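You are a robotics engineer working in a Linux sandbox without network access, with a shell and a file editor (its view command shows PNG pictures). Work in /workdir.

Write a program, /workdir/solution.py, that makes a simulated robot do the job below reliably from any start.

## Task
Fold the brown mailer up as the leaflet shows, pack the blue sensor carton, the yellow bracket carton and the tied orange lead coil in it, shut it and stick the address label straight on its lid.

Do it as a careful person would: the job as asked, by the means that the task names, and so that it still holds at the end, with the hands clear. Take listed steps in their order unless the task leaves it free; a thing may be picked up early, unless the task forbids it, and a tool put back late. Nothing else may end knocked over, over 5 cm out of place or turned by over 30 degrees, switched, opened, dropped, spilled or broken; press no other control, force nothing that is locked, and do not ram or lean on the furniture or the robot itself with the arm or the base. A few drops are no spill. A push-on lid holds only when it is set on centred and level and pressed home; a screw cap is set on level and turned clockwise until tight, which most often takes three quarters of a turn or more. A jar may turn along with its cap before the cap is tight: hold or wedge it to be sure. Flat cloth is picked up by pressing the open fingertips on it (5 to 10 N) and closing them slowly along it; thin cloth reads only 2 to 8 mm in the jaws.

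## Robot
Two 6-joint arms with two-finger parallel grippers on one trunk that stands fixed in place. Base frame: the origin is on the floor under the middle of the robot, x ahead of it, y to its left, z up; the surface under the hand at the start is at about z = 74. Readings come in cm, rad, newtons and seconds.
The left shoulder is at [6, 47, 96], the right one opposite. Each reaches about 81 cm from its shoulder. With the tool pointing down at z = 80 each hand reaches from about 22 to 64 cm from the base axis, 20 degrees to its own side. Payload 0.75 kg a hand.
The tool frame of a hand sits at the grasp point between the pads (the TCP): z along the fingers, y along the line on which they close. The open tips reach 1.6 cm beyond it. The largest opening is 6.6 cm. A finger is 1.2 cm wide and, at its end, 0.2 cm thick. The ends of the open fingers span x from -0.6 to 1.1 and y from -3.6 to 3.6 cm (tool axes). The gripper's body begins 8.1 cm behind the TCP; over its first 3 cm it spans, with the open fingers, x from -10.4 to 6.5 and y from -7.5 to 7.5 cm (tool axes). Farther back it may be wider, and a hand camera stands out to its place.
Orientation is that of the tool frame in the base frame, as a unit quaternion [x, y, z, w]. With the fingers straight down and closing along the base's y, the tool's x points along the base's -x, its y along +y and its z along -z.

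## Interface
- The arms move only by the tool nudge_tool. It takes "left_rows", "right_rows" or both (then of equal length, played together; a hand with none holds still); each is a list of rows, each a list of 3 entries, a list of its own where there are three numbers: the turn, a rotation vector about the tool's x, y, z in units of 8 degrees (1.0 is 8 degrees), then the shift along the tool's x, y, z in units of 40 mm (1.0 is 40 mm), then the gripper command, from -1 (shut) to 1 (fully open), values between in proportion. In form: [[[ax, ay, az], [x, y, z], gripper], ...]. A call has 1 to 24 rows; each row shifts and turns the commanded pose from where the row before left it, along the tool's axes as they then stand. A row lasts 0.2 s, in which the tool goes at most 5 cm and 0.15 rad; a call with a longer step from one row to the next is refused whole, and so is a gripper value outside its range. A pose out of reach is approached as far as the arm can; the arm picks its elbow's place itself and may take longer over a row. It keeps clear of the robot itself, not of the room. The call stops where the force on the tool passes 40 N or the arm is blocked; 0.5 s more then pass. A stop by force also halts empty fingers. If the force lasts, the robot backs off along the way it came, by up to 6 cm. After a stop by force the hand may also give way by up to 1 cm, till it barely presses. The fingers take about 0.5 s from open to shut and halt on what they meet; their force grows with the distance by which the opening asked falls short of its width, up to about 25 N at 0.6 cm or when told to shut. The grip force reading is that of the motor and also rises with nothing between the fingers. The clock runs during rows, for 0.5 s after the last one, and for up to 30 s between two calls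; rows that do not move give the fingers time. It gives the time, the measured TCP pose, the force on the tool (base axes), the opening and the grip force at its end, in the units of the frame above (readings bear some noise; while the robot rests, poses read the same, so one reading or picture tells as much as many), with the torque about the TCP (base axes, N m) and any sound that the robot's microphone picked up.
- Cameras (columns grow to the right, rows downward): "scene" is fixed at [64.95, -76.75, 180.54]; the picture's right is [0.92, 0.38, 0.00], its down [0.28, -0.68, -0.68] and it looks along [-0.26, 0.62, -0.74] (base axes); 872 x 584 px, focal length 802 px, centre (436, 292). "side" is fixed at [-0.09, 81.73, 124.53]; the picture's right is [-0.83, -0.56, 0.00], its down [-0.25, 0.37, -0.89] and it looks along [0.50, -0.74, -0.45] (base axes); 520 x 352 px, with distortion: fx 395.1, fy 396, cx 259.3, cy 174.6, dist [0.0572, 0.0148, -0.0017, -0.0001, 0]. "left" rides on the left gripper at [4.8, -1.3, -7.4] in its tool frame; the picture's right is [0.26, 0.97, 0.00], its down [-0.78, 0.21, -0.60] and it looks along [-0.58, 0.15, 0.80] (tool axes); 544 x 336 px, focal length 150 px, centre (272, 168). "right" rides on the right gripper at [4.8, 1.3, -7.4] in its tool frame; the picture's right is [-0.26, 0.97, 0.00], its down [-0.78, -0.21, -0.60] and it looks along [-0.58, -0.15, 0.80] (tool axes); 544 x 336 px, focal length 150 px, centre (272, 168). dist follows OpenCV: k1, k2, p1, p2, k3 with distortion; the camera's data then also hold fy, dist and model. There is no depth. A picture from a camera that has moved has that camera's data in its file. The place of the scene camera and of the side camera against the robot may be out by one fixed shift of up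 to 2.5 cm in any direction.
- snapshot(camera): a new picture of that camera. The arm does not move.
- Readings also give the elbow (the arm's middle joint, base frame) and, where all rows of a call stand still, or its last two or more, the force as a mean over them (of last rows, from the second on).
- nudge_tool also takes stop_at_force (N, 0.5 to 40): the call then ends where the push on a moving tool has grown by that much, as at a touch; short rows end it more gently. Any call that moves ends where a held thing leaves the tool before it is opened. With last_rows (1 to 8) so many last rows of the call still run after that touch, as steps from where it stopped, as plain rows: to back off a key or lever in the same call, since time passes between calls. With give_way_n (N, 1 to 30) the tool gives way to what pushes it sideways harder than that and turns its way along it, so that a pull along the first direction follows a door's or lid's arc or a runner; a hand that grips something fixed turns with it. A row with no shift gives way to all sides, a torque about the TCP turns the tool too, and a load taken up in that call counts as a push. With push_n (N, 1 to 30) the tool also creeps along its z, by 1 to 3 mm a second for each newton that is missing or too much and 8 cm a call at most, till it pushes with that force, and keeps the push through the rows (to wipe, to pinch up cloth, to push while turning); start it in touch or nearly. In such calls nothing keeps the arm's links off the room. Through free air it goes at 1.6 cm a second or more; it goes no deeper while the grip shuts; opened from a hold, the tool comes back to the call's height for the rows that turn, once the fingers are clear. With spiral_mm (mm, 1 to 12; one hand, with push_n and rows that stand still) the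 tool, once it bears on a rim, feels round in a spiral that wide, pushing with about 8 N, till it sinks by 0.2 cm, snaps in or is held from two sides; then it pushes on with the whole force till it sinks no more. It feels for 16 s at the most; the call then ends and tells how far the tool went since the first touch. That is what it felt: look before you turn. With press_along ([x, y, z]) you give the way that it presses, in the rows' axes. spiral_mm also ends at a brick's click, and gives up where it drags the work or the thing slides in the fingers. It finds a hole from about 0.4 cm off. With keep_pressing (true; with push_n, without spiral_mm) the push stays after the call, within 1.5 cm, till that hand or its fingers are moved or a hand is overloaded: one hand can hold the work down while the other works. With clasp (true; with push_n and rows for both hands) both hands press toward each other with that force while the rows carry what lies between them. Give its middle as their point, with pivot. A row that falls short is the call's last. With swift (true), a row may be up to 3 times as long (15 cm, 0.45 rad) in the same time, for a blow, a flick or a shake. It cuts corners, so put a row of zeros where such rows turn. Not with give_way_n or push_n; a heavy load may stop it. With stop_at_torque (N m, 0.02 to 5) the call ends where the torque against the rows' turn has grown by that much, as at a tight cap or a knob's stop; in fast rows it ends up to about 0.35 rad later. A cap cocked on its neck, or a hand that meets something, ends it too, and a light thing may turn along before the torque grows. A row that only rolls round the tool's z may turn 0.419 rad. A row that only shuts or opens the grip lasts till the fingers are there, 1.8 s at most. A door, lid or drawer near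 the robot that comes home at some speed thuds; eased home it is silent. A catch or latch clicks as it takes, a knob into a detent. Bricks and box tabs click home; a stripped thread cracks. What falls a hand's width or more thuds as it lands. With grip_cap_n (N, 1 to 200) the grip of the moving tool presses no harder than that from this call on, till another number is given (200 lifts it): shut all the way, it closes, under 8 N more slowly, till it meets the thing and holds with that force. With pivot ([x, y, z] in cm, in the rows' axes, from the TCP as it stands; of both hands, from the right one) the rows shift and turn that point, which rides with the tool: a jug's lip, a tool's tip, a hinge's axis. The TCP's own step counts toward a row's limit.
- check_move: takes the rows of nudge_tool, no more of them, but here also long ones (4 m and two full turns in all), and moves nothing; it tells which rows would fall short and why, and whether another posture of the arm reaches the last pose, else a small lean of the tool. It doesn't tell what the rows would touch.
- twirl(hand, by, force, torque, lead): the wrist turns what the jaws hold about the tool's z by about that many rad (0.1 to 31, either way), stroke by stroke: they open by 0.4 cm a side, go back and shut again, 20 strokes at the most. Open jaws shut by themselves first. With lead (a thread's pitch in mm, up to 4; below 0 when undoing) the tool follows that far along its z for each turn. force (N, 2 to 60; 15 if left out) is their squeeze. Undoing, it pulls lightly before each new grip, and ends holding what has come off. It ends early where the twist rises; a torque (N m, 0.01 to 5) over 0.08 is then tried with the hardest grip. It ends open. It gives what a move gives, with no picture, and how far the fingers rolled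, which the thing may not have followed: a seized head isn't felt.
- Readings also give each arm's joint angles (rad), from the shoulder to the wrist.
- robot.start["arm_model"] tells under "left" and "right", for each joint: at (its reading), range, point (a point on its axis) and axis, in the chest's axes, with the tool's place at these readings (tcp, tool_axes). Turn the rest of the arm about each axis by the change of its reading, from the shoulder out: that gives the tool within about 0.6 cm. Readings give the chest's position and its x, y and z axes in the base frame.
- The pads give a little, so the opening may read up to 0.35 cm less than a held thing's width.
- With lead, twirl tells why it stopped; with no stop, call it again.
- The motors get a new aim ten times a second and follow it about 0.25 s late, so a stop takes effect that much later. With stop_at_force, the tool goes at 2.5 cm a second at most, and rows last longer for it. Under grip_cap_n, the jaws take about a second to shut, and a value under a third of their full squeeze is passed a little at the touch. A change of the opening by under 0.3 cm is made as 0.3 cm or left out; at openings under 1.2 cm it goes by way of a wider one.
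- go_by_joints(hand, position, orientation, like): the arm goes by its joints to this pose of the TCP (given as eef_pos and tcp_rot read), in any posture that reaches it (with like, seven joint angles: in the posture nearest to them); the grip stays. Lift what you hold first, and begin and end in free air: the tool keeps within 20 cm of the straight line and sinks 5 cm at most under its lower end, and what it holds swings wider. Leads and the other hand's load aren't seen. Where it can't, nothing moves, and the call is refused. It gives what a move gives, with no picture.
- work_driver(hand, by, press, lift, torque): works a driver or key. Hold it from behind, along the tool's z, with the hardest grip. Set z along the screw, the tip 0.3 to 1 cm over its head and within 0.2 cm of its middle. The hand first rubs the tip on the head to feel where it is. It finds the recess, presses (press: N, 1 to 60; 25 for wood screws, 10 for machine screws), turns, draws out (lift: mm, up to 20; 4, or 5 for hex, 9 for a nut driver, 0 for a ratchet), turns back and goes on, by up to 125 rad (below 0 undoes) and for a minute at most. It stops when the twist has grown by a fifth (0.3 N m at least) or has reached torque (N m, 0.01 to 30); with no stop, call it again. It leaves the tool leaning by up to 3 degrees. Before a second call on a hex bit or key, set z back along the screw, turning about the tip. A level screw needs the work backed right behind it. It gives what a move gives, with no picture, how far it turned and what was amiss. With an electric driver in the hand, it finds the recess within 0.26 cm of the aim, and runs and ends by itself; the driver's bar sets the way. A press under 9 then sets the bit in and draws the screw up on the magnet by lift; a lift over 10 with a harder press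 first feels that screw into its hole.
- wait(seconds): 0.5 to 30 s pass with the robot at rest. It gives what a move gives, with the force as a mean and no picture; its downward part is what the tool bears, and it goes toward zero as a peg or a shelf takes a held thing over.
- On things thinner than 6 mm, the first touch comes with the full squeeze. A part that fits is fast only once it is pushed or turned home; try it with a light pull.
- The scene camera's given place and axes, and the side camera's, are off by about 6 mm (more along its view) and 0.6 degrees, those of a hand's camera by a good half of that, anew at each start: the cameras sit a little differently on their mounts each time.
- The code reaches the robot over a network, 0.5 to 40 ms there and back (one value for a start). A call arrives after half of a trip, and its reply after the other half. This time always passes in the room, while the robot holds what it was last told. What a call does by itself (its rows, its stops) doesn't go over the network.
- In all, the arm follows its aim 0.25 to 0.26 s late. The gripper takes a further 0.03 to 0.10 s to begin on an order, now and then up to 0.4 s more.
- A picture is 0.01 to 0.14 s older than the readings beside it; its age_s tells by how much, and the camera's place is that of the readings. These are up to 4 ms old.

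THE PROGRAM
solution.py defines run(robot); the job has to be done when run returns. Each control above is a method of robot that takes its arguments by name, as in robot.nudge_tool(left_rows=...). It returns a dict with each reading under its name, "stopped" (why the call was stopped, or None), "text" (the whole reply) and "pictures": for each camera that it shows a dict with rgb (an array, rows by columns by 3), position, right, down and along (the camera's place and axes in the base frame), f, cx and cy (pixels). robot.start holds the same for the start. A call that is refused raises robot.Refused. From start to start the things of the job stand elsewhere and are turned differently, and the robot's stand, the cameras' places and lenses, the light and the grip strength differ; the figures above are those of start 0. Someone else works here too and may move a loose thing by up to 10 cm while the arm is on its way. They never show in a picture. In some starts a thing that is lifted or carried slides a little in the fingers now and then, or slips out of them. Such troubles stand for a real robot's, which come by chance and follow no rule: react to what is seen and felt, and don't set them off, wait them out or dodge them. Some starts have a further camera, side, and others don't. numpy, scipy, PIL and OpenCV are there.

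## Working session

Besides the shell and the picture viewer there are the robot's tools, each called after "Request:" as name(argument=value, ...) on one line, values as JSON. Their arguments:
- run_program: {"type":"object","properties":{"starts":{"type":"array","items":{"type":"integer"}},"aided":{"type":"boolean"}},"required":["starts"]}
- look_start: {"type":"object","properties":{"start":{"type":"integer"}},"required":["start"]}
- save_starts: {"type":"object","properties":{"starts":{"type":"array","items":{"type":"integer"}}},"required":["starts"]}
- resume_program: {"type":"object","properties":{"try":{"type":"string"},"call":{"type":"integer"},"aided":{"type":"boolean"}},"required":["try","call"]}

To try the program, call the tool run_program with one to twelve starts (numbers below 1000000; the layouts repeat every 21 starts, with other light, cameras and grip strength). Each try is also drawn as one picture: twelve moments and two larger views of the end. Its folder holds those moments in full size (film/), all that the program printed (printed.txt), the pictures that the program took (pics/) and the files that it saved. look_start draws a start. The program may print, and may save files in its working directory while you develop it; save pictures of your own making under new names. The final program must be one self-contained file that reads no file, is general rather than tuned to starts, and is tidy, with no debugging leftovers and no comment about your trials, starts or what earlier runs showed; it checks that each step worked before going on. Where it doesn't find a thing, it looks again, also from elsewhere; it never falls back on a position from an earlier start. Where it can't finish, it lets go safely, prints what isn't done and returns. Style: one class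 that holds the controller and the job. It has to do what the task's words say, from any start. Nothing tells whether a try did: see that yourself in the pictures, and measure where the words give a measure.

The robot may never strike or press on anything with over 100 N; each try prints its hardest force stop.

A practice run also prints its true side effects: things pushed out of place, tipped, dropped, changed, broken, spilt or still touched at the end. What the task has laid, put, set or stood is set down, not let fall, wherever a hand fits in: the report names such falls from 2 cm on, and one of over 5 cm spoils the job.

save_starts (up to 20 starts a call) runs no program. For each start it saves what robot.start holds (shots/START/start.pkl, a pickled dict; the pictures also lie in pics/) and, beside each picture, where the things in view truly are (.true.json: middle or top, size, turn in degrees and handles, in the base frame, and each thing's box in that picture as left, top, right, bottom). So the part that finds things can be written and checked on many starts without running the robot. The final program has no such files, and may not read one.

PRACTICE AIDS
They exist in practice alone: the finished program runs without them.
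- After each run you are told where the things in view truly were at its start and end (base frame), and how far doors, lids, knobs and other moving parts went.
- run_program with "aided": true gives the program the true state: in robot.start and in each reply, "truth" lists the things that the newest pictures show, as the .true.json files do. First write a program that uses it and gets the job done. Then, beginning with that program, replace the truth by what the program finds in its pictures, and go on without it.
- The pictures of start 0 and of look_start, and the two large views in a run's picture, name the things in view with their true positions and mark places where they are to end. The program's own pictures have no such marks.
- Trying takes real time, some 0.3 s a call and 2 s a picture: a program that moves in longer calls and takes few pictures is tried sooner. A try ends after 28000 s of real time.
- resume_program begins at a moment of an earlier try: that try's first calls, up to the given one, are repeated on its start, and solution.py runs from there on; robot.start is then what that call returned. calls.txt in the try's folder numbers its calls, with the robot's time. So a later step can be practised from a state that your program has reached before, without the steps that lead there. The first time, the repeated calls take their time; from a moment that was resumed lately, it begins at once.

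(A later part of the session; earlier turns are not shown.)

```bash
cd /workdir/src; cat p0.py p1.py
```

```text
"""Fold a die-cut mailer, pack it, shut it and label it, with two arms and their hand cameras.

Lengths are in cm, forces in N, and angles in degrees unless they are joint readings or estimator
states. The job is written in the mailer's frame: origin under the middle of its floor, u to the
right, v toward the lid, z up. A hand, like a side of the mailer, is -1 (left) or +1 (right).
"""
import re
from contextlib import suppress

import cv2
import numpy as np
from scipy.ndimage import map_coordinates
from scipy.spatial.transform import Rotation

LEFT, RIGHT = -1, 1
NAME = {LEFT: 'left', RIGHT: 'right'}
WALL = {1: 'back', -1: 'front'}
U, V, UP = np.eye(3)
BENCH_Z = 74.0

# Arm: shoulders, links and joint ranges (rad).
SHOULDER = {LEFT: np.array([6., 47., 96.]), RIGHT: np.array([6., -47., 96.])}
UPPER_ARM, FOREARM, WRIST = np.array([5.955, 0., 30.]), 30., 19.97
JOINT_LOW = np.array([-3.0, -1.78, .07, -3.0, .15, -3.0])
JOINT_HIGH = np.array([3.0, 1.19, 3.07, 3.0, 2.16, 3.0])
OPEN, TIP = 6.6, 1.6

# Per joint: its stiffness (N m / rad), the weight on the end of its link, and how far friction makes it trail, unloaded
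# (rad) and for its load (rad / N m). SAG is the share of the weight to which the joints give way.
STIFFNESS, LINK_LOAD, SAG = np.array([43., 265., 227., 78., 37., 10.4]), np.array([0, 19, 11.5, 0, 0, 3.6]), .7
FRICTION, LOAD_FRICTION = np.array([[5.5, .2, 6, 2, 2.2, 5], [0, 2, .8, 0, 0, 0]]) / 1000

# The trunk's plate, and two points of the gripper (tool axes) with how far they must stay ahead of it.
BASE_FRONT, BASE_TOP = 17.5, 83.
HAND_BULK = ((-9 * UP, 8.5), (-9 * U - 11.5 * UP, 2.5))

# An open fingertip's corner (tool axes); in the left camera, the two borders that leave it and their normals (px).
FINGER_CORNER = np.array([.85, 3.36, TIP])
FINGER_BORDERS = {-1: [[(-30, 3), (-.1, -1)], [(-.8, 13), (1, .06)]], 1: [[(27, 14), (.46, -.89)], [(-5, 11), (-.91, -.42)]]}

# Die-cut: for each panel its parent, a point on its crease, the crease's axis and its outline.
CARD = .3
PANELS = {
    'floor': (None, None, None, [(-9.32, -5.65), (9.32, -5.65), (9.32, 5.65), (-9.32, 5.65)]),
    'front': ('floor', (0, -5.65), -U, [(-9, -11.36), (-1, -11.36), (-.7, -10.65), (0, -10.35), (.7, -10.65),
                                        (1, -11.36), (9, -11.36), (9, -5.65), (-9, -5.65)]),
    'back': ('floor', (0, 5.65), U, [(-9, 5.65), (9, 5.65), (9, 11.45), (-9, 11.45)]),
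    'lid': ('back', (0, 11.45), U, [(-8.2, 11.45), (8.2, 11.45), (8.2, 22.42), (-8.2, 22.42)]),
    'tuck': ('lid', (0, 22.42), U, [(-7.7, 22.42), (7.7, 22.42), (7.7, 26), (7.3, 27.1), (6.1, 27.7),
                                    (-6.1, 27.7), (-7.3, 27.1), (-7.7, 26)]),
}
SIDE_PANELS = {
    'front ear': ('front', 9, [(9, -11.2), (11.6, -11), (14, -9.6), (14, -6.3), (13.7, -5.9), (9, -5.9)]),
    'back ear': ('back', 9, [(9, 5.9), (13.7, 5.9), (14, 6.3), (14, 9.6), (11.6, 11), (9, 11.2)]),
    'outer': ('floor', 9.32, [(9.32, -5.65), (15.13, -5.65), (15.13, 5.65), (9.32, 5.65)]),
    'ridge': ('outer', 15.13, [(15.13, -5.35), (15.81, -5.35), (15.81, 5.35), (15.13, 5.35)]),
    'inner': ('ridge', 15.81, [(15.81, -5.35), (21.25, -5.05), (21.25, -4), (21.65, -3.8), (21.65, -2.2),
                               (21.25, -2), (21.25, 2), (21.65, 2.2), (21.65, 3.8), (21.25, 4), (21.25, 5.05),
                               (15.81, 5.35)]),
    'wing': ('lid', 8.2, [(8.2, 11.5), (9.6, 12), (10.75, 13), (11.9, 14.5), (13, 16.3), (13, 19.9), (8.2, 21.8)]),
}
PANELS.update({(name, s): ((parent, s) if parent in SIDE_PANELS else parent, (s * crease, 0), -s * V,
                           [(s * u, v) for u, v in outline[::s]])
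               for s in NAME for name, (parent, crease, outline) in SIDE_PANELS.items()})

# Spots by which the flat blank may be dragged, and the frame in which the mailer stands square to the robot.
DRAG_SPOTS = np.array([(s * u, v, 0.) for s in NAME for u, v in ((18.5, -2.5), (18.5, 2.5), (12, -3), (12, 3), (11.5, 8.3), (11.3, -8.3), (6, -8.7),
                                                                (10.7, 17), (4, 19.5), (1, 23.5), (5, 14), (2, -8))])
SQUARE = np.array([[0., 1, 0], [-1, 0, 0], [0, 0, 1]])

# While a wall is cranked over by an ear: the wall's angles, and the ear's that keep the hand off the bench.
EAR_PATH = {1: ((0, 20, 60, 90, 120, 170), (78, 60, 25, -5, -45, -78)),
            -1: ((0, 20, 40, 70, 90, 150, 170), (88, 88, 75, 22, 2, -45, -47))}

# Rolling a side wall over: u and z of the inner fingertip, the tool's lean, its opening and its pitch.
ROLL_ENTRY = ((22, 8, 35, 0, 0), (23, 1.6, 40, 0, 0), (21.5, 1.6, 48, 0, 0), (19.8, 1.9, 52, 0, 0), (18.6, 2, 52, 0, 0))
ROLL_OVER = ((16.6, 4.7, 60, 0, 0), (14.4, 7.2, 60, 3, 0), (11.8, 8.3, 60, 5.4, 0), (9.5, 8.7, 60, 5.4, 0),
             (7.9, 8.5, 60, 5.4, 0), (6.6, 7.6, 55, 5.4, 3), (6.1, 6.2, 50, 5.4, 7), (6.1, 4.7, 35, 4.4, 13),
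             (6.2, 3.6, 18, 3.8, 19), (6.3, 2.5, 6, 3.7, 24), (6.4, 1.2, 0, 3.7, 30))
ROLL_AGAIN = ((19, 11, 45, 5.4, 0), (17, 8.6, 60, 5.4, 0)) + ROLL_OVER[2:]
ROLL_SQUEEZE = ((7.2, 1.4, -4, 2.6, 30), (7.8, 1.6, -4, 1.9, 30), (8.3, 1.8, -4, 1.2, 30), (8.6, 1.9, -4, .2, 30))

# Pushing the tuck under the lid: its angle, the fingertip's distance from its crease, and the force that it takes.
TUCK_SWEEP = ((30, 3.6, 0), (45, 3.8, .5), (60, 4, 1), (75, 4.3, 1.5), (90, 4.6, 2), (106, 4.6, 2.5), (122, 4.5, 2.5))
LID_HINGE, LID_LENGTH, LID_TOP = np.array([0, 5.65, 5.95]), 10.97, 6.1

# The label: its size, its height on the feeder (base frame), and its middle on the lid.
LABEL_SIZE, LABEL_Z, LABEL_PLACE = (8., 6.), 81.5, np.array([2.3, .15, LID_TOP])

# The goods, in the order of packing: their size; the point where the jaws take them, and the jaws' width before and
# after; their place in the mailer, how far they are slid left to it, and the tool's lean there.
GOODS = {'blue sensor carton': ((7.4, 3.6, 1.8), (np.zeros(3), OPEN, 4.4), (-5.1, .6, 1.2, -12)),
         'yellow bracket carton': ((5.6, 3.6, 1.8), (-V, OPEN, 4.3), (-.7, 1.6, 1.5, 0)),
         'orange lead coil': ((5.2, 5.2, 1.7), (-2 * U, 3.2, 2.7), (4.6, -1.3, 0, 0))}

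# Where the left hand has room to turn, and where both hands reach all of the folded mailer (base frame).
FREE, HANDY = np.array([38., 42., BENCH_Z]), np.array([39.5, 2.5])

# The plan of the bench: the base-frame places of its cells.
CELL = .5
PLAN = np.dstack([*np.mgrid[8:86:CELL, -58:76:CELL], np.full((156, 268), BENCH_Z)])

# Estimator state: per hand 6 joint offsets, 3 of base shift and 6 of camera mount; then a twist of
# the camera that holds for one picture only, the mailer's x, y and yaw, and its crease angles.
HAND_STATE = {LEFT: np.arange(15), RIGHT: np.arange(15, 30)}
WOBBLE, PLACE = np.arange(30, 36), np.arange(36, 39)
CREASE = {name: 38 + i for i, name in enumerate(PANELS) if i}
HAND_SPREAD = [.035] * 6 + [.5] * 3 + [.3] * 3 + [.007] * 3
WOBBLE_SPREAD = [.1] * 3 + [.005] * 3


def unit(v):
    return np.asarray(v, float) / np.linalg.norm(v)


def spin(axis, rad=1.):
    """The matrix of a turn by the rotation vector axis * rad."""
    return cv2.Rodrigues(np.asarray(axis, float) * rad)[0]


def turn(axis, degrees):
    return spin(axis, np.radians(degrees))


def wrap(rad):
    return (rad + np.pi) % (2 * np.pi) - np.pi


def bearing(v):
    return np.arctan2(v[1], v[0])


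def tool(camera_side, lean=0., toward=0.):
    """Tool axes: fingers down with the camera at that bearing, then the tips leant toward a bearing."""
    return turn(turn(UP, toward) @ -V, lean) @ turn(UP, camera_side) @ np.diag([1., -1., -1.])


def inward(hand, lean, camera_side=-90., toward=180., pitch=0.):
    """Tool axes for a hand that leans in from its own side and pitches its tips toward the lid.

    The bearings are the right hand's, and are mirrored for the left.
    """
    return turn(turn(UP, 90 + hand * (toward - 90)) @ -V, lean) @ turn(U, pitch) @ tool(90 + hand * (camera_side - 90))


def forward(hand, q):
    """TCP, tool axes, and each joint's axis and a point on it."""
    point, frame, axes, points = SHOULDER[hand], np.eye(3), [], []
    links = (0 * UP, UPPER_ARM, FOREARM * UP, 0 * UP, 0 * UP, WRIST * UP)
    for angle, axis, link in zip(q, (UP, V, V, UP, V, UP), links):
        axes.append(frame @ axis)
        points.append(point)
        frame = frame @ spin(axis, angle)
        point = point + frame @ link
    return point, frame, np.array(axes), np.array(points)


def inverse(hand, point, frame):
    """Joint angles for a TCP pose, elbow up; beyond reach, those of the stretched arm."""
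    wrist = point - WRIST * frame[:, 2] - SHOULDER[hand]
    out, far, upper = np.hypot(*wrist[:2]), np.linalg.norm(wrist), np.linalg.norm(UPPER_ARM)
    waist = bearing(wrist)
    first = np.arctan2(out, wrist[2]) - np.arccos(min((upper ** 2 + far ** 2 - FOREARM ** 2) / (2 * upper * far), 1))
    second = np.arctan2(out - upper * np.sin(first), wrist[2] - upper * np.cos(first)) % (2 * np.pi)
    shoulder = first - np.arctan2(UPPER_ARM[0], UPPER_ARM[2])
    rest = (spin(UP, waist) @ spin(V, second)).T @ frame
    return np.array([waist, shoulder, second - shoulder, np.arctan2(rest[1, 2], rest[0, 2]),
                     np.arccos(np.clip(rest[2, 2], -1, 1)), np.arctan2(rest[2, 1], -rest[2, 0])])


class MailerJob:
    """The arms' controller, the estimator of the mailer's state, and the job itself."""

    def __init__(self, robot):
        self.robot, self.last = robot, robot.start
        self.state = np.zeros(39 + len(CREASE))
        self.cover = np.diag(np.square(HAND_SPREAD * 2 + WOBBLE_SPREAD + [0.] * (3 + len(CREASE))) + 1e-6)
        self.command, self.aim, self.gap, self.force, self.heading, self.lag, self.mount = ({} for _ in range(7))
        for hand in NAME:
            point, frame = self.command[hand] = self.reading(hand)
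            place, axes = self.stated_camera(self.last['pictures'][NAME[hand]])
            self.mount[hand] = frame.T @ (place - point), frame.T @ axes
            self.aim[hand], self.force[hand] = self.joints(hand), np.zeros(3)
            self.gap[hand] = min(self.opening(hand), OPEN)
            self.heading[hand], self.lag[hand] = np.zeros(6), np.zeros((2, 6))
        self.unsure, self.cast, self.clicks, self.packing = set(NAME), {}, 0, False
        self.tips = []  #D
        self.state[PLACE] = 35, 0, -np.pi / 2
        self.bench_edge, self.leaflet, self.goods, self.views = 33., 58., {}, []

    # ------------------------------------------------------------------ arms

    def reading(self, hand):
        return (np.array(self.last[NAME[hand] + '_eef_pos'], float),
                Rotation.from_quat(self.last[NAME[hand] + '_tcp_rot']).as_matrix())

    def joints(self, hand):
        return inverse(hand, *self.reading(hand))

    def opening(self, hand):
        return self.last[NAME[hand] + '_finger_gap']

    def mailer_frame(self, state=None):
        x, y, yaw = (self.state if state is None else state)[PLACE]
        return np.array([x, y, BENCH_Z]), spin(UP, yaw)

    def local(self, point):
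        origin, axes = self.mailer_frame()
        return (np.asarray(point, float) - origin) @ axes

    def world(self, point):
        origin, axes = self.mailer_frame()
        return origin + np.asarray(point, float) @ axes.T

    def pose(self, hand, q=None):
        """The calibrated TCP pose in the mailer's frame, as read or at the joint readings q."""
        error = self.state[HAND_STATE[hand]]
        point, frame = forward(hand, (self.joints(hand) if q is None else q) + error[:6])[:2]
        return self.local(point + error[6:9]), self.mailer_frame()[1].T @ frame

    def solve(self, hand, point, frame):
        """The joint readings for a TCP pose in the mailer's frame, or None where it is out of reach."""
        error = self.state[HAND_STATE[hand]]
        q = inverse(hand, self.world(point) - error[6:9], self.mailer_frame()[1] @ frame)
        reached = q[2] > .25 and (q - error[:6] > JOINT_LOW).all() and (q - error[:6] < JOINT_HIGH).all()
        return q - error[:6] if reached else None

    def tip(self, hand, finger=0):
        """Where a fingertip (+1 or -1 along the tool's y, 0 between the two) is."""
        point, frame = self.pose(hand)
        return point + frame @ [0, finger * self.opening(hand) / 2, TIP]

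    def felt(self, hand):
        return np.array(self.last[NAME[hand] + '_force']) @ self.mailer_frame()[1]

    def settle(self, hand):
        """Plan on from where the hand is, not from where it was sent."""
        self.aim[hand] = self.joints(hand)

    def resting_pose(self, hand, force=np.zeros(3)):
        """The pose to command so that a hand stays where it is."""
        return self.compensate(hand, [(self.joints(hand), 0, force)])[0][0][:2]

    def take_over(self, hand):
        """Give a hand its pose outright: rows are steps from the commanded pose, which is then known again."""
        point, frame = self.resting_pose(hand)
        with suppress(self.robot.Refused):
            self.last = self.robot.go_by_joints(hand=NAME[hand], position=point.tolist(), like=list(self.last[NAME[hand] + '_joint angles']),
                                                orientation=Rotation.from_matrix(frame).as_quat().tolist())
            self.log('   took over', hand, self.last['stopped'], (self.reading(hand)[0] - point).round(2))  #D
            if not self.last['stopped']:
                self.command[hand], self.unsure = (point, frame), self.unsure - {hand}

    def keeps_clear(self, hand, point, frame):
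        """Whether the arm can take a TCP pose in the mailer's frame without meeting the robot's own body."""
        q = self.solve(hand, point, frame)
        if q is None:
            return False
        (start, axes), (end, end_axes) = self.command[hand], forward(hand, q)[:2]
        row = [(Rotation.from_matrix(axes.T @ end_axes).as_rotvec(degrees=True) / 8).tolist(), ((end - start) @ axes / 4).tolist(), 1]
        return 'fall short' not in self.robot.check_move(**{NAME[hand] + '_rows': [row]})['text']

    def swing_and_roll(self, hand, point, frame):
        """The tool's lean as a rotation vector, and its roll, unwrapped about the wrist's middle."""
        axis = np.cross(frame[:, 2], UP)
        swing = axis / (np.linalg.norm(axis) + 1e-9) * np.arccos(np.clip(-frame[2, 2], -1, 1))
        middle = bearing(self.world(point - WRIST * frame[:, 2]) - SHOULDER[hand]) + np.pi - self.state[PLACE[2]]
        return np.r_[swing, middle + wrap(bearing(spin(swing).T @ frame[:, 0]) - middle)]

    def trace(self, hand, ways, step):
        """Cut way points into rows of (joint readings, opening, force).

        A way point may give: p, the place of a fingertip; finger, which one; R, the tool's axes; gap;
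        F, the force to bear on the work; step, the longest step; rows, the least number of rows;
        sweep, to go straight in the joints' space instead of the room's, as is done where the straight way is barred.
        """
        rows = [(self.aim[hand], self.gap[hand], self.force[hand])]
        for way in ways:
            q, gap, force = rows[-1]
            point, frame = self.pose(hand, q)
            lever = np.array([0, way.get('finger', 0) / 2, 0])
            start = point + frame @ (lever * gap + TIP * UP)
            end, end_frame = np.array(way.get('p', start), float), way.get('R', frame)
            end_gap, end_force = way.get('gap', gap), np.array(way.get('F', force), float)
            attitude = self.swing_and_roll(hand, start, frame)
            change = self.swing_and_roll(hand, end, end_frame) - attitude
            if np.trace(frame.T @ end_frame) > 2.7:
                change[3] = wrap(change[3])
            count = int(np.ceil(max(way.get('rows', 1), np.linalg.norm(end - start) / way.get('step', step),
                                    np.linalg.norm(change) / .125, abs(end_gap - gap) / 1.7)))
            path = []
            for t in np.arange(1, count + 1) / count:
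                *swing, roll = attitude + t * change
                frame, width = spin(swing) @ tool(np.degrees(roll)), gap + t * (end_gap - gap)
                path.append(self.solve(hand, start + t * (end - start) - frame @ (lever * width + TIP * UP), frame))
            if path[-1] is None:
                self.log('unreachable', hand, way, t, rows[-1][0])  #D
                raise RuntimeError(f'the {NAME[hand]} hand cannot reach where it has to')
            if way.get('sweep') or any(p is None for p in path) or np.abs(np.diff([q] + path, axis=0)).max() > 1:
                if not way.get('sweep'): self.log('SWEPT', hand, way, q)  #D
                path = np.linspace(q, path[-1], 2 + int(np.abs((path[-1] - q) * [1.5, 1.5, 1.5, 1, 1, 1]).sum() / .18))[1:]
            rows += [(p, gap + t * (end_gap - gap), force + t * (end_force - force))
                     for p, t in zip(path, np.arange(1, len(path) + 1) / len(path))]
        return rows[1:]

    def compensate(self, hand, rows):
        """The poses to command so that the soft joints follow the rows, and bear their own weight and the rows' forces."""
        mark, run, poses = self.joints(hand), np.zeros(6), []
        for q, gap, force in rows:
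            moved = np.abs(q - mark) > .001
            heading = np.where(moved, np.sign(q - mark), self.heading[hand])
            run = run * (heading == self.heading[hand]) + np.abs(q - mark) * moved
            mark, self.heading[hand] = np.where(moved, q, mark), heading
            point, _, axes, points = forward(hand, q)
            torque = np.cross(axes, point - points) @ self.mailer_frame()[1] @ force / 100
            links = np.diff([*points, point], axis=0) * LINK_LOAD[:, None]
            weight = np.cross(np.cumsum(links[::-1], 0)[::-1], axes)[:, 2] / 100
            learnt = (self.lag[hand][0] * (1 + heading) + self.lag[hand][1] * (1 - heading)) / 2
            lead = learnt + heading * (FRICTION + LOAD_FRICTION * np.abs(weight - torque)) + (torque - SAG * weight) / STIFFNESS
            poses.append((*forward(hand, q + lead)[:2], gap))
        return poses, run

    def play(self, poses, carrying=False):
        """Send hands through commanded poses, {hand: [(point, axes, opening)]}. True unless they were stopped.

        A call also ends at a row that falls short, and when card slips from between the fingers; unless a thing
        is carried, the hands are then sent on.
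        """
        count, done, slips = max(map(len, poses.values())), 0, 0
        while done < count:
            rows, at, marks = {NAME[hand] + '_rows': [] for hand in poses}, dict(self.command), []
            while done < count and len(marks) < 24:
                steps = {hand: (p[done][0] - at[hand][0], Rotation.from_matrix(at[hand][1].T @ p[done][1]).as_rotvec())
                         for hand, p in poses.items()}
                parts = 1 + int(max(max(np.linalg.norm(a) / 4.8, np.linalg.norm(b) / .145) for a, b in steps.values()))
                for hand, (shift, twist) in steps.items():
                    point, frame = at[hand]
                    rows[NAME[hand] + '_rows'].append([(np.degrees(twist) / 8 / parts).tolist(), (shift @ frame / 4 / parts).tolist(),
                                                       float(np.clip(2 * poses[hand][done][2] / OPEN - 1, -1, 1))])
                    at[hand] = point + shift / parts, frame @ spin(twist / parts)
                marks.append((done, dict(at)))
                done += parts == 1
            self.last = self.robot.nudge_tool(**rows)
            self.clicks += self.last.get('heard', '').count('click')
            self.heard()  #D
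            stop = self.last['stopped']
            short = {hand: text for hand in poses for key, text in self.last.items() if key.startswith(NAME[hand] + ' hand out of reach')}
            if stop or short: self.log('!!!', self.robot.n, stop, short)  #D
            row = re.search(r'row (\d+)', stop or ' '.join(short.values()))
            reached, at = marks[min(int(row[1]), len(marks)) - 1 if row else -1]
            if not stop:
                self.command = {**at, **{hand: self.resting_pose(hand, self.force[hand]) for hand in short}}
                done, self.unsure = reached + 1 if short else done, self.unsure | set(short)
                continue
            idle = {hand: (*at[hand], self.gap[hand]) for hand in NAME if hand not in poses}
            self.command, self.unsure = {hand: self.resting_pose(hand) for hand in NAME}, set(NAME)
            if 'left the tool' in stop and not carrying and slips < 5:
                poses, done, slips = {**poses, **{hand: [pose] * count for hand, pose in idle.items()}}, reached, slips + 1
                continue
            for hand in poses:
                self.force[hand] = np.zeros(3)
                self.settle(hand)
            if any(self.force[hand].any() for hand in idle):
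                self.play({hand: [pose] for hand, pose in idle.items()})
            return False
        return True

    def move(self, ways, step=3., free=True, carrying=False):
        """Move one hand or both, {hand: way points}; in free air the joints' lag is learnt. True if not stopped."""
        for hand in self.unsure & set(ways):
            if free and not self.force[hand].any() and self.tip(hand)[2] > 7:
                self.take_over(hand)
        traces = {hand: self.trace(hand, way if isinstance(way, list) else [way], step) for hand, way in ways.items()}
        count = max(map(len, traces.values()))
        poses, runs, before = {}, {}, dict(self.command)
        for hand, trace in traces.items():
            poses[hand], runs[hand] = self.compensate(hand, [trace[((i + 1) * len(trace) - 1) // count] for i in range(count)])
            self.aim[hand], self.gap[hand], self.force[hand] = trace[-1]
        if not self.play(poses, carrying):
            return False
        for hand in ways:
            gentle = np.linalg.norm(poses[hand][-1][0] - ([before[hand]] + poses[hand])[-2][0]) < 1.4
            if free and gentle and not self.force[hand].any() and hand not in self.unsure:
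                miss = np.clip(self.aim[hand] - self.joints(hand), -.01, .01) * (runs[hand] > .01)
                self.lag[hand] += miss * (.45 + .15 * np.outer([1, -1], self.heading[hand]))
        return True

    def go(self, hand, p=None, R=None, free=True, **way):
        """Move one hand to one way point."""
        way.update({key: value for key, value in (('p', p), ('R', R)) if value is not None})
        return self.move({hand: way}, free=free)
```

```bash
cd /workdir/src; cat p2.py p5.py
```

```text
    # ------------------------------------------------------------------ seeing the mailer

    @staticmethod
    def stated_camera(picture):
        a, _, b = np.linalg.svd(np.array([picture['right'], picture['down'], picture['along']], float).T)
        return np.array(picture['position'], float), a @ b

    def snap(self, hand):
        """A hand camera's picture, with its joint readings and its warmth (red over blue) against the bench's."""
        view = dict(self.robot.snapshot(camera=NAME[hand])['pictures'][NAME[hand]])
        return self.prepare(hand, view)

    def prepare(self, hand, view):
        place, axes = self.stated_camera(view)
        frame = axes @ self.mount[hand][1].T
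        view['hand'], view['q'] = hand, inverse(hand, place - frame @ self.mount[hand][0], frame)
        red, green, blue = np.log(cv2.GaussianBlur(view['rgb'].astype('f4'), (0, 0), .8) + 12).transpose(2, 0, 1)
        warm, view['green'], view['light'] = red - blue, green - (red + blue) / 2, green
        if hand not in self.cast:
            bench = (warm < -.03) & (warm > -.45) & (green > 4.5)
            self.cast[hand] = np.median(warm[bench]) + .2, np.median(green[bench])
        view['warm'], view['light'] = warm - self.cast[hand][0], green - self.cast[hand][1]
        return view

    def camera(self, view, state):
        """The calibrated place and axes of a view's camera, and the twist that each of its states gives it."""
        hand = view['hand']
        error, wobble = state[HAND_STATE[hand]], state[WOBBLE]
        point, frame, axes, points = forward(hand, view['q'] + error[:6])
        place = point + error[6:9] + frame @ (self.mount[hand][0] + error[9:12]) + wobble[:3]
        sight = spin(wobble[3:]) @ frame @ spin(error[12:]) @ self.mount[hand][1]
        none, base = np.zeros((3, 3)), np.eye(3)
        twists = np.block([[axes, np.cross(points + error[6:9], axes)], [none, base], [none, frame.T],
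                           [frame.T, np.cross(place, frame.T)], [none, base], [base, np.cross(place, base)]])
        return place, sight, twists

    def project(self, view, points, state=None):
        """Pixels and depths of points given in the base frame."""
        place, sight, _ = self.camera(view, self.state if state is None else state)
        seen = (points - place) @ sight
        return seen[..., :2] / np.maximum(seen[..., 2:], .5) * view['f'] + [view['cx'] - .5, view['cy'] - .5], seen[..., 2]

    def on_plane(self, view, pixels, origin=BENCH_Z * UP, normal=UP):
        """Where the rays of pixels meet a plane (base frame)."""
        place, sight, _ = self.camera(view, self.state)
        flat = (np.asarray(pixels, float) - [view['cx'] - .5, view['cy'] - .5]) / view['f']
        rays = np.concatenate([flat, np.ones_like(flat[..., :1])], -1) @ sight.T
        return place + rays * ((origin - place) @ normal / np.minimum(rays @ normal, -1e-3))[..., None]

    def panels(self, state):
        """For each panel the turn and shift that take its flat outline to the base frame."""
        origin, axes = self.mailer_frame(state)
        placed = {'floor': (axes, origin + UP * CARD / 2)}
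        for name, index in CREASE.items():
            parent, crease, axis, _ = PANELS[name]
            frame, shift = placed[parent]
            own = frame @ spin(axis, state[index])
            placed[name] = own, shift + (frame - own)[:, :2] @ crease
        return placed

    def angle(self, name):
        return np.degrees(self.state[CREASE[name]])

    def on_panel(self, name, u, v, off=0.):
        """A point of a panel, given in the flat blank, as it stands now (mailer's frame)."""
        frame, shift = self.panels(self.state)[name]
        return self.local(frame @ [u, v, off] + shift)

    def expect(self, angles=(), spread=15., shift=0., yaw=0.):
        """Tell the estimator which creases have been worked, and how far the mailer may have slid."""
        for name, angle in dict(angles).items():
            self.state[CREASE[name]] = np.radians(angle)
            self.cover[CREASE[name]] = self.cover[:, CREASE[name]] = 0
            self.cover[CREASE[name], CREASE[name]] = np.radians(spread) ** 2
        self.cover[PLACE, PLACE] += np.square([shift, shift, np.radians(yaw)])

    def silhouette(self, view, state, scale=1):
        place, sight, _ = self.camera(view, state)
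        mask = np.zeros(np.array(view['warm'].shape) // scale, 'u1')
        for name, (frame, shift) in self.panels(state).items():
            seen = (np.array(PANELS[name][3]) @ frame[:, :2].T + shift - place) @ sight
            if seen[:, 2].max() > 2:
                pixels = seen[:, :2] / np.maximum(seen[:, 2:], 1) * view['f'] + [view['cx'], view['cy']]
                cv2.fillPoly(mask, [np.round((pixels / scale - .5) * 8).astype('i4')], 1, shift=3)
        return mask

    def card_votes(self, view):
        """Per pixel: +1 for card, -1 for what cannot hide card, 0 for the robot, the room's floor, goods and label."""
        warm, light = view['warm'], view['light']
        card = (warm > .17) & (warm < .95) & (np.abs(view['green'] - .05) < .13)
        other = (warm < -.1) & (light > -.8)
        other = other & (warm > -.5) if self.packing else other | (light > .2)
        rows, columns = np.indices(warm.shape)
        bench = self.on_plane(view, np.dstack([columns, rows]))[..., 0] > self.bench_edge + 1
        return np.where(card, 1. * bench, -1. * other).astype('f4')

    def align(self, view, state):
        """Coarse search: vary the uncertain states until the silhouette covers the most card."""
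        votes = cv2.resize(self.card_votes(view), None, fx=.5, fy=.5, interpolation=cv2.INTER_AREA)
        spread = np.sqrt(np.diag(self.cover))
        slack = np.sqrt(np.diag(self.cover)[HAND_STATE[view['hand']][3]])
        spread[PLACE] = np.hypot(spread[PLACE], np.array([70, 70, 1.5]) * slack * (slack > .025))
        loose = [i for i in PLACE if spread[i] > (.02 if i == PLACE[2] else .3)] + [i for i in CREASE.values() if spread[i] > .08]

        def merit(trial):
            return (votes[self.silhouette(view, trial, 2) > 0].sum()
                    - 2 * np.square((trial - self.state)[loose] / spread[loose]).sum())

        best = merit(state)
        for reach in (1., .5, .25, .25, .12):
            for index in loose:
                for trial in state + np.outer(np.array([-3, -2, -1, 1, 2, 3]) * reach * spread[index], np.arange(len(state)) == index):
                    gain = merit(trial)
                    if gain > best:
                        best, state = gain, trial
        return state

    def rim(self, state):
        """Points along all panels' edges, their outward normals, their panels' normals, and the creases that move them."""
        points, normals, faces, moved = [], [], [], []
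        for name, (frame, shift) in self.panels(state).items():
            chain, outline = np.zeros(len(state), bool), np.array(PANELS[name][3], float)
            while name in CREASE:
                chain[CREASE[name]], name = True, PANELS[name][0]
            for a, b in zip(outline, np.roll(outline, -1, 0)):
                length = np.linalg.norm(b - a)
                if length > 1.2:
                    along = np.arange(.3, length - .29, .4)[:, None] / length
                    points.append((a + (b - a) * along) @ frame[:, :2].T + shift)
                    normals += [frame @ [b[1] - a[1], a[0] - b[0], 0] / length] * len(along)
                    faces += [frame[:, 2]] * len(along)
                    moved += [chain] * len(along)
        return np.vstack(points), np.array(normals), np.array(faces), np.array(moved)

    def edges(self, view, state, reach):
        """Match the model's silhouette to the picture's: the misses (px) and their gradients over the state."""
        place, sight, twists = self.camera(view, state)
        points, normals, faces, moved = self.rim(state)
        to_eye = place - points
        facing = np.sign((to_eye * faces).sum(1)) * np.where((to_eye * normals).sum(1) > 0, 0, 1)
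        points = points + faces * facing[:, None] * CARD / 2
        pixels, depth = self.project(view, points, state)
        along = self.project(view, points + .05 * np.cross(faces, normals), state)[0] - pixels
        out = along[:, ::-1] * [1, -1] / (np.linalg.norm(along, axis=1)[:, None] + 1e-9)
        out *= np.sign((out * (self.project(view, points + .05 * normals, state)[0] - pixels)).sum(1))[:, None]
        mask = self.silhouette(view, state)

        def read(image, offsets, order=1):
            at = pixels[:, None] + out[:, None] * offsets[..., None]
            return map_coordinates(image, [at[..., 1], at[..., 0]], order=order, cval=np.nan if order else 1)

        offsets = np.arange(-reach - 1, reach + 1.01, .25)
        profile = read(view['warm'], offsets)
        drop = np.nan_to_num(profile[:, :-8] - profile[:, 8:])
        miss = offsets[4:-4][drop.argmax(1)]
        beyond = miss[:, None] + 2.5
        warm, light = read(view['warm'], beyond)[:, 0], read(view['light'], beyond)[:, 0]
        wanted = (depth > 3) & ~read(mask, np.array([2.5, 4.5]), 0).any(1)
        found = (wanted & (drop.max(1) > .12) & (read(view['warm'], beyond - 5)[:, 0] > .12)
                 & (((warm < -.06) & (light > -.9)) | ((light > .1) & (warm < .2))))
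        seen = (points - place) @ sight
        pull = np.c_[out, -(out * seen[:, :2]).sum(1) / np.maximum(depth, 1)] @ sight.T * (view['f'] / np.maximum(depth, 1))[:, None]
        wrench = np.c_[np.cross(points, pull), pull]
        gradient = np.zeros((len(points), len(state)))
        gradient[:, np.r_[HAND_STATE[view['hand']], WOBBLE]] = -wrench @ twists.T
        gradient[:, PLACE] = np.c_[pull[:, :2], np.cross(points - self.mailer_frame(state)[0], pull)[:, 2]]
        placed = self.panels(state)
        for name, index in CREASE.items():
            frame, shift = placed[name]
            axis, point = frame @ PANELS[name][2], frame[:, :2] @ PANELS[name][1] + shift
            gradient[:, index] = wrench @ np.r_[axis, np.cross(point, axis)] * moved[:, index]
        self.dbg = pixels[wanted], (pixels + out * miss[:, None])[found]  #D
        return miss[found], gradient[found]

    def absorb(self, view):
        """Update the estimate from one view (an iterated Kalman step). False, and no change, if it does not fit."""
        self.state[WOBBLE], self.cover[WOBBLE], self.cover[:, WOBBLE] = 0, 0, 0
        self.cover[WOBBLE, WOBBLE] = np.square(WOBBLE_SPREAD)
        prior, state = np.linalg.inv(self.cover), self.align(view, self.state.copy())
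        for reach in (12, 8, 6, 4, 3, 2, 2):
            miss, gradient = self.edges(view, state, reach)
            if len(miss) < 25:
                self.seen(view, state, miss, False)  #D
                return False
            change = np.zeros(len(state))
            for _ in range(5):
                weight = 1 / (1 + np.square((miss - gradient @ change) / max(.6, reach / 4)))
                information = prior + gradient.T * weight @ gradient
                change = np.linalg.solve(information, gradient.T * weight @ miss + prior @ (self.state - state))
            state = state + change
        votes = self.card_votes(view)[self.silhouette(view, state) > 0]
        fits = np.median(np.abs(miss)) < .9 and (votes < 0).sum() < .08 * (votes > 0).sum()
        self.seen(view, state, miss, fits)  #D
        if fits:
            self.state, self.cover = state, np.linalg.inv(information)
        return fits

    def sight_fingertips(self, view):
        """Pin the camera's mount by the corners of the open fingers, where they stand out clearly."""
        hand = view['hand']
        place, sight, twists = self.camera(view, self.state)
        error = self.state[HAND_STATE[hand]]
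        point, frame = forward(hand, view['q'] + error[:6])[:2]
        shifts = np.mgrid[-13:13.1:.5, -13:13.1:.5].reshape(2, -1).T
        for side, borders in FINGER_BORDERS.items():
            corner = point + error[6:9] + frame @ (FINGER_CORNER * [1, -hand * side, 1])
            contrast = []
            for along, out in np.array(borders) * [-hand, 1]:
                line = (self.project(view, corner)[0] + shifts)[:, None] + np.linspace(.1, 1, 10)[:, None] * along
                bright, dark = (map_coordinates(view['light'], (line + k * out).T[::-1], order=1) for k in (1, -1))
                contrast.append(np.maximum(bright - dark, 0).mean(0))
            best = np.prod(contrast, 0).argmax()
            if min(c[best] for c in contrast) > .3:
                seen = (corner - place) @ sight
                pull = np.c_[np.eye(2), -seen[:2] / seen[2]] @ sight.T * view['f'] / seen[2]
                gradient = np.zeros((2, len(self.state)))
                gradient[:, HAND_STATE[hand][9:]] = -np.c_[np.cross(corner, pull), pull] @ twists[9:15].T
                self.tips.append((hand, side, self.project(view, corner)[0] + shifts[best], corner))  #D
                gain = self.cover @ gradient.T @ np.linalg.inv(gradient @ self.cover @ gradient.T + np.eye(2) * .5)
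                self.state, self.cover = self.state + gain @ shifts[best], self.cover - gain @ gradient @ self.cover
                place, sight, twists = self.camera(view, self.state)
                error = self.state[HAND_STATE[hand]]
                point, frame = forward(hand, view['q'] + error[:6])[:2]

    def sticks_out(self, ear, views):
        """Whether these views show card where an ear would be that is not folded in."""
        votes, merits = [self.card_votes(view) for view in views], []
        for angle in (86, 20, 0, -15, -30, -45):
            state = self.state.copy()
            state[CREASE[ear]] = np.radians(angle)
            merits.append(sum(vote[self.silhouette(view, state) > 0].sum() for view, vote in zip(views, votes)))
        return max(merits) > merits[0] + 150

    def look(self, *hands):
        return sum([self.absorb(self.snap(hand)) for hand in hands])

    @staticmethod
    def gaze(target, distance, frame):
        """A way point from which the hand's camera has the target in the clear part of its picture."""
        return dict(p=np.asarray(target, float) - frame @ [3.5, 0, distance], R=frame, gap=OPEN, F=[0, 0, 0])

    # ------------------------------------------------------------------ survey

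    @staticmethod
    def cleaned(mask, size, how=cv2.MORPH_OPEN):
        return cv2.morphologyEx(mask.astype('u1'), how, cv2.getStructuringElement(cv2.MORPH_ELLIPSE, (size, size))) > 0

    def plan(self, views):
        """Per cell of the bench's plan, how many views show bench, card and white there."""
        counts = np.zeros((3, *PLAN.shape[:2]))
        for view in views:
            pixels, depth = self.project(view, PLAN)
            warm, green, light = (map_coordinates(view[key], [pixels[..., 1], pixels[..., 0]], order=1, cval=np.nan)
                                  for key in ('warm', 'green', 'light'))
            seen = (depth > 5) & (np.linalg.norm(PLAN - self.camera(view, self.state)[0], axis=2) < 70)
            counts += seen & [(np.abs(warm + .27) < .17) & (np.abs(green) < .1) & (light > -.75),
                              (warm > .17) & (warm < .95) & (np.abs(green - .05) < .13), (np.abs(warm - .05) < .1) & (light > .15)]
        return counts

    def measure_bench(self, views):
        """Find the bench's front edge and the foot of the leaflet."""
        bench, card, white = self.plan(views)
        x, y = PLAN[..., 0], PLAN[..., 1]
        top = self.cleaned(bench > card, 7) & (np.abs(y - 10) < 50)
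        fronts = x[top.argmax(0), 0][top.any(0)]
        leaflet = self.cleaned(self.cleaned(white > bench, 9, cv2.MORPH_CLOSE), 17) & (np.abs(y - 5) < 25) & (x > 48)
        if len(fronts):
            self.bench_edge = np.percentile(fronts, 20)
        self.leaflet = np.percentile(x[leaflet], 1) if leaflet.any() else max(self.bench_edge, BASE_FRONT) + 38

    def find_blank(self, views):
        """Search the whole bench for the flat blank."""
        bench, card, _ = self.plan(views)
        votes = ((card * (PLAN[..., 0] > self.bench_edge + 1) * (PLAN[..., 1] > -42) - bench) / np.maximum(card + bench, 1)).astype('f4')
        votes, best = np.pad(votes, 60), (-np.inf,)
        for yaw in np.radians(np.arange(-180, 180, 4)):
            shape = np.zeros((121, 121), 'f4')
            for *_, outline in PANELS.values():
                cv2.fillPoly(shape, [np.round(np.array(outline) @ spin(UP, yaw)[:2, :2].T / CELL + 60).astype('i4')[:, ::-1]], 1)
            scores = cv2.matchTemplate(votes, shape, cv2.TM_CCORR) / shape.sum()
            best = max(best, (scores.max(), *PLAN.reshape(-1, 3)[scores.argmax(), :2], yaw))
        self.log('blank', np.round(best[:3], 2), np.degrees(best[3]).round())  #D
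        return best[1:] if best[0] > .4 else None

    def patches(self, view, mask, origin, axes=np.eye(3)):
        """The mask's patches as rectangles on a plane: (middle, (length, width), axes with the length first)."""
        found = []
        for outline in cv2.findContours(mask.astype('u1'), cv2.RETR_EXTERNAL, cv2.CHAIN_APPROX_NONE)[0]:
            if len(outline) > 12:
                flat = (self.on_plane(view, outline[:, 0], origin, axes[:, 2]) - origin) @ axes[:, :2]
                middle, size, angle = cv2.minAreaRect(flat.astype('f4'))
                angle = (angle + 90 * (size[0] < size[1]) + 90) % 180 - 90
                found.append((origin + axes[:, :2] @ middle, sorted(size)[::-1], axes @ turn(UP, angle)))
        return found

    def see_goods(self, view, name, lifted=0.):
        """The middle and axes (base frame, length along y) of the patch most like that thing, or None."""
        warm, green, light, (length, width, height) = view['warm'], view['green'], view['light'], GOODS[name][0]
        colour = {'blue': (warm < -.52) & (np.abs(green) < .12), 'yellow': (warm > .35) & (green > .06 + .18 * warm),
                  'orange': (warm > .25) & (green < .1 * warm - .1)}[name.split()[0]] & (light > -1.8)
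        level = (BENCH_Z + lifted + height / 2) * UP
        eye, found = self.camera(view, self.state)[0], []
        scale = view['f'] / (eye - level)[2]
        apart = cv2.distanceTransform((~colour).astype('u1'), cv2.DIST_L2, 3) / scale
        rays, bearings = np.radians(np.arange(0, 360, 10)), np.radians(np.arange(0, 180, 2))
        ways, off = np.c_[np.cos(rays), np.sin(rays)], rays - bearings[:, None]
        shape = (width * np.abs(np.cos(off)) + length * np.abs(np.sin(off))) / 2 if length > width else 0 * off + width / 2
        for mask in (colour, colour | (apart < 3) & (light > .12), colour | (apart < 3) & (light > .28)):
            count, patches = cv2.connectedComponents(cv2.dilate(mask.astype('u1'), np.ones((1 + int(.8 * scale),) * 2)))
            for patch in np.flatnonzero(np.bincount(patches[colour], minlength=count) > 10):
                extent = (self.on_plane(view, np.argwhere(mask & (patches == patch))[:, ::-1], level)[:, :2] @ ways.T).max(0)
                x, y = middle = 2 * extent @ ways / len(ways)
                slant = (middle - eye[:2]) / (eye - level)[2]
                rest = extent + .5 / scale - ways @ middle - np.abs(ways @ slant) * height / 2 - shape
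                misfit = rest.std(1) + np.abs(rest.mean(1)) / 2
                if 12 < x < self.leaflet + 14 * (y > 18) and -25 < y < 70 and np.linalg.norm(slant) < 1.4 and misfit.min() < .55:
                    found.append((misfit.min(), level + [x, y, 0], spin(UP, bearings[misfit.argmin()])))
        self.fits = sorted(round(float(f[0]), 2) for f in found)[:1]  #D
        return min(found, key=lambda entry: entry[0])[1:] if found else None
```

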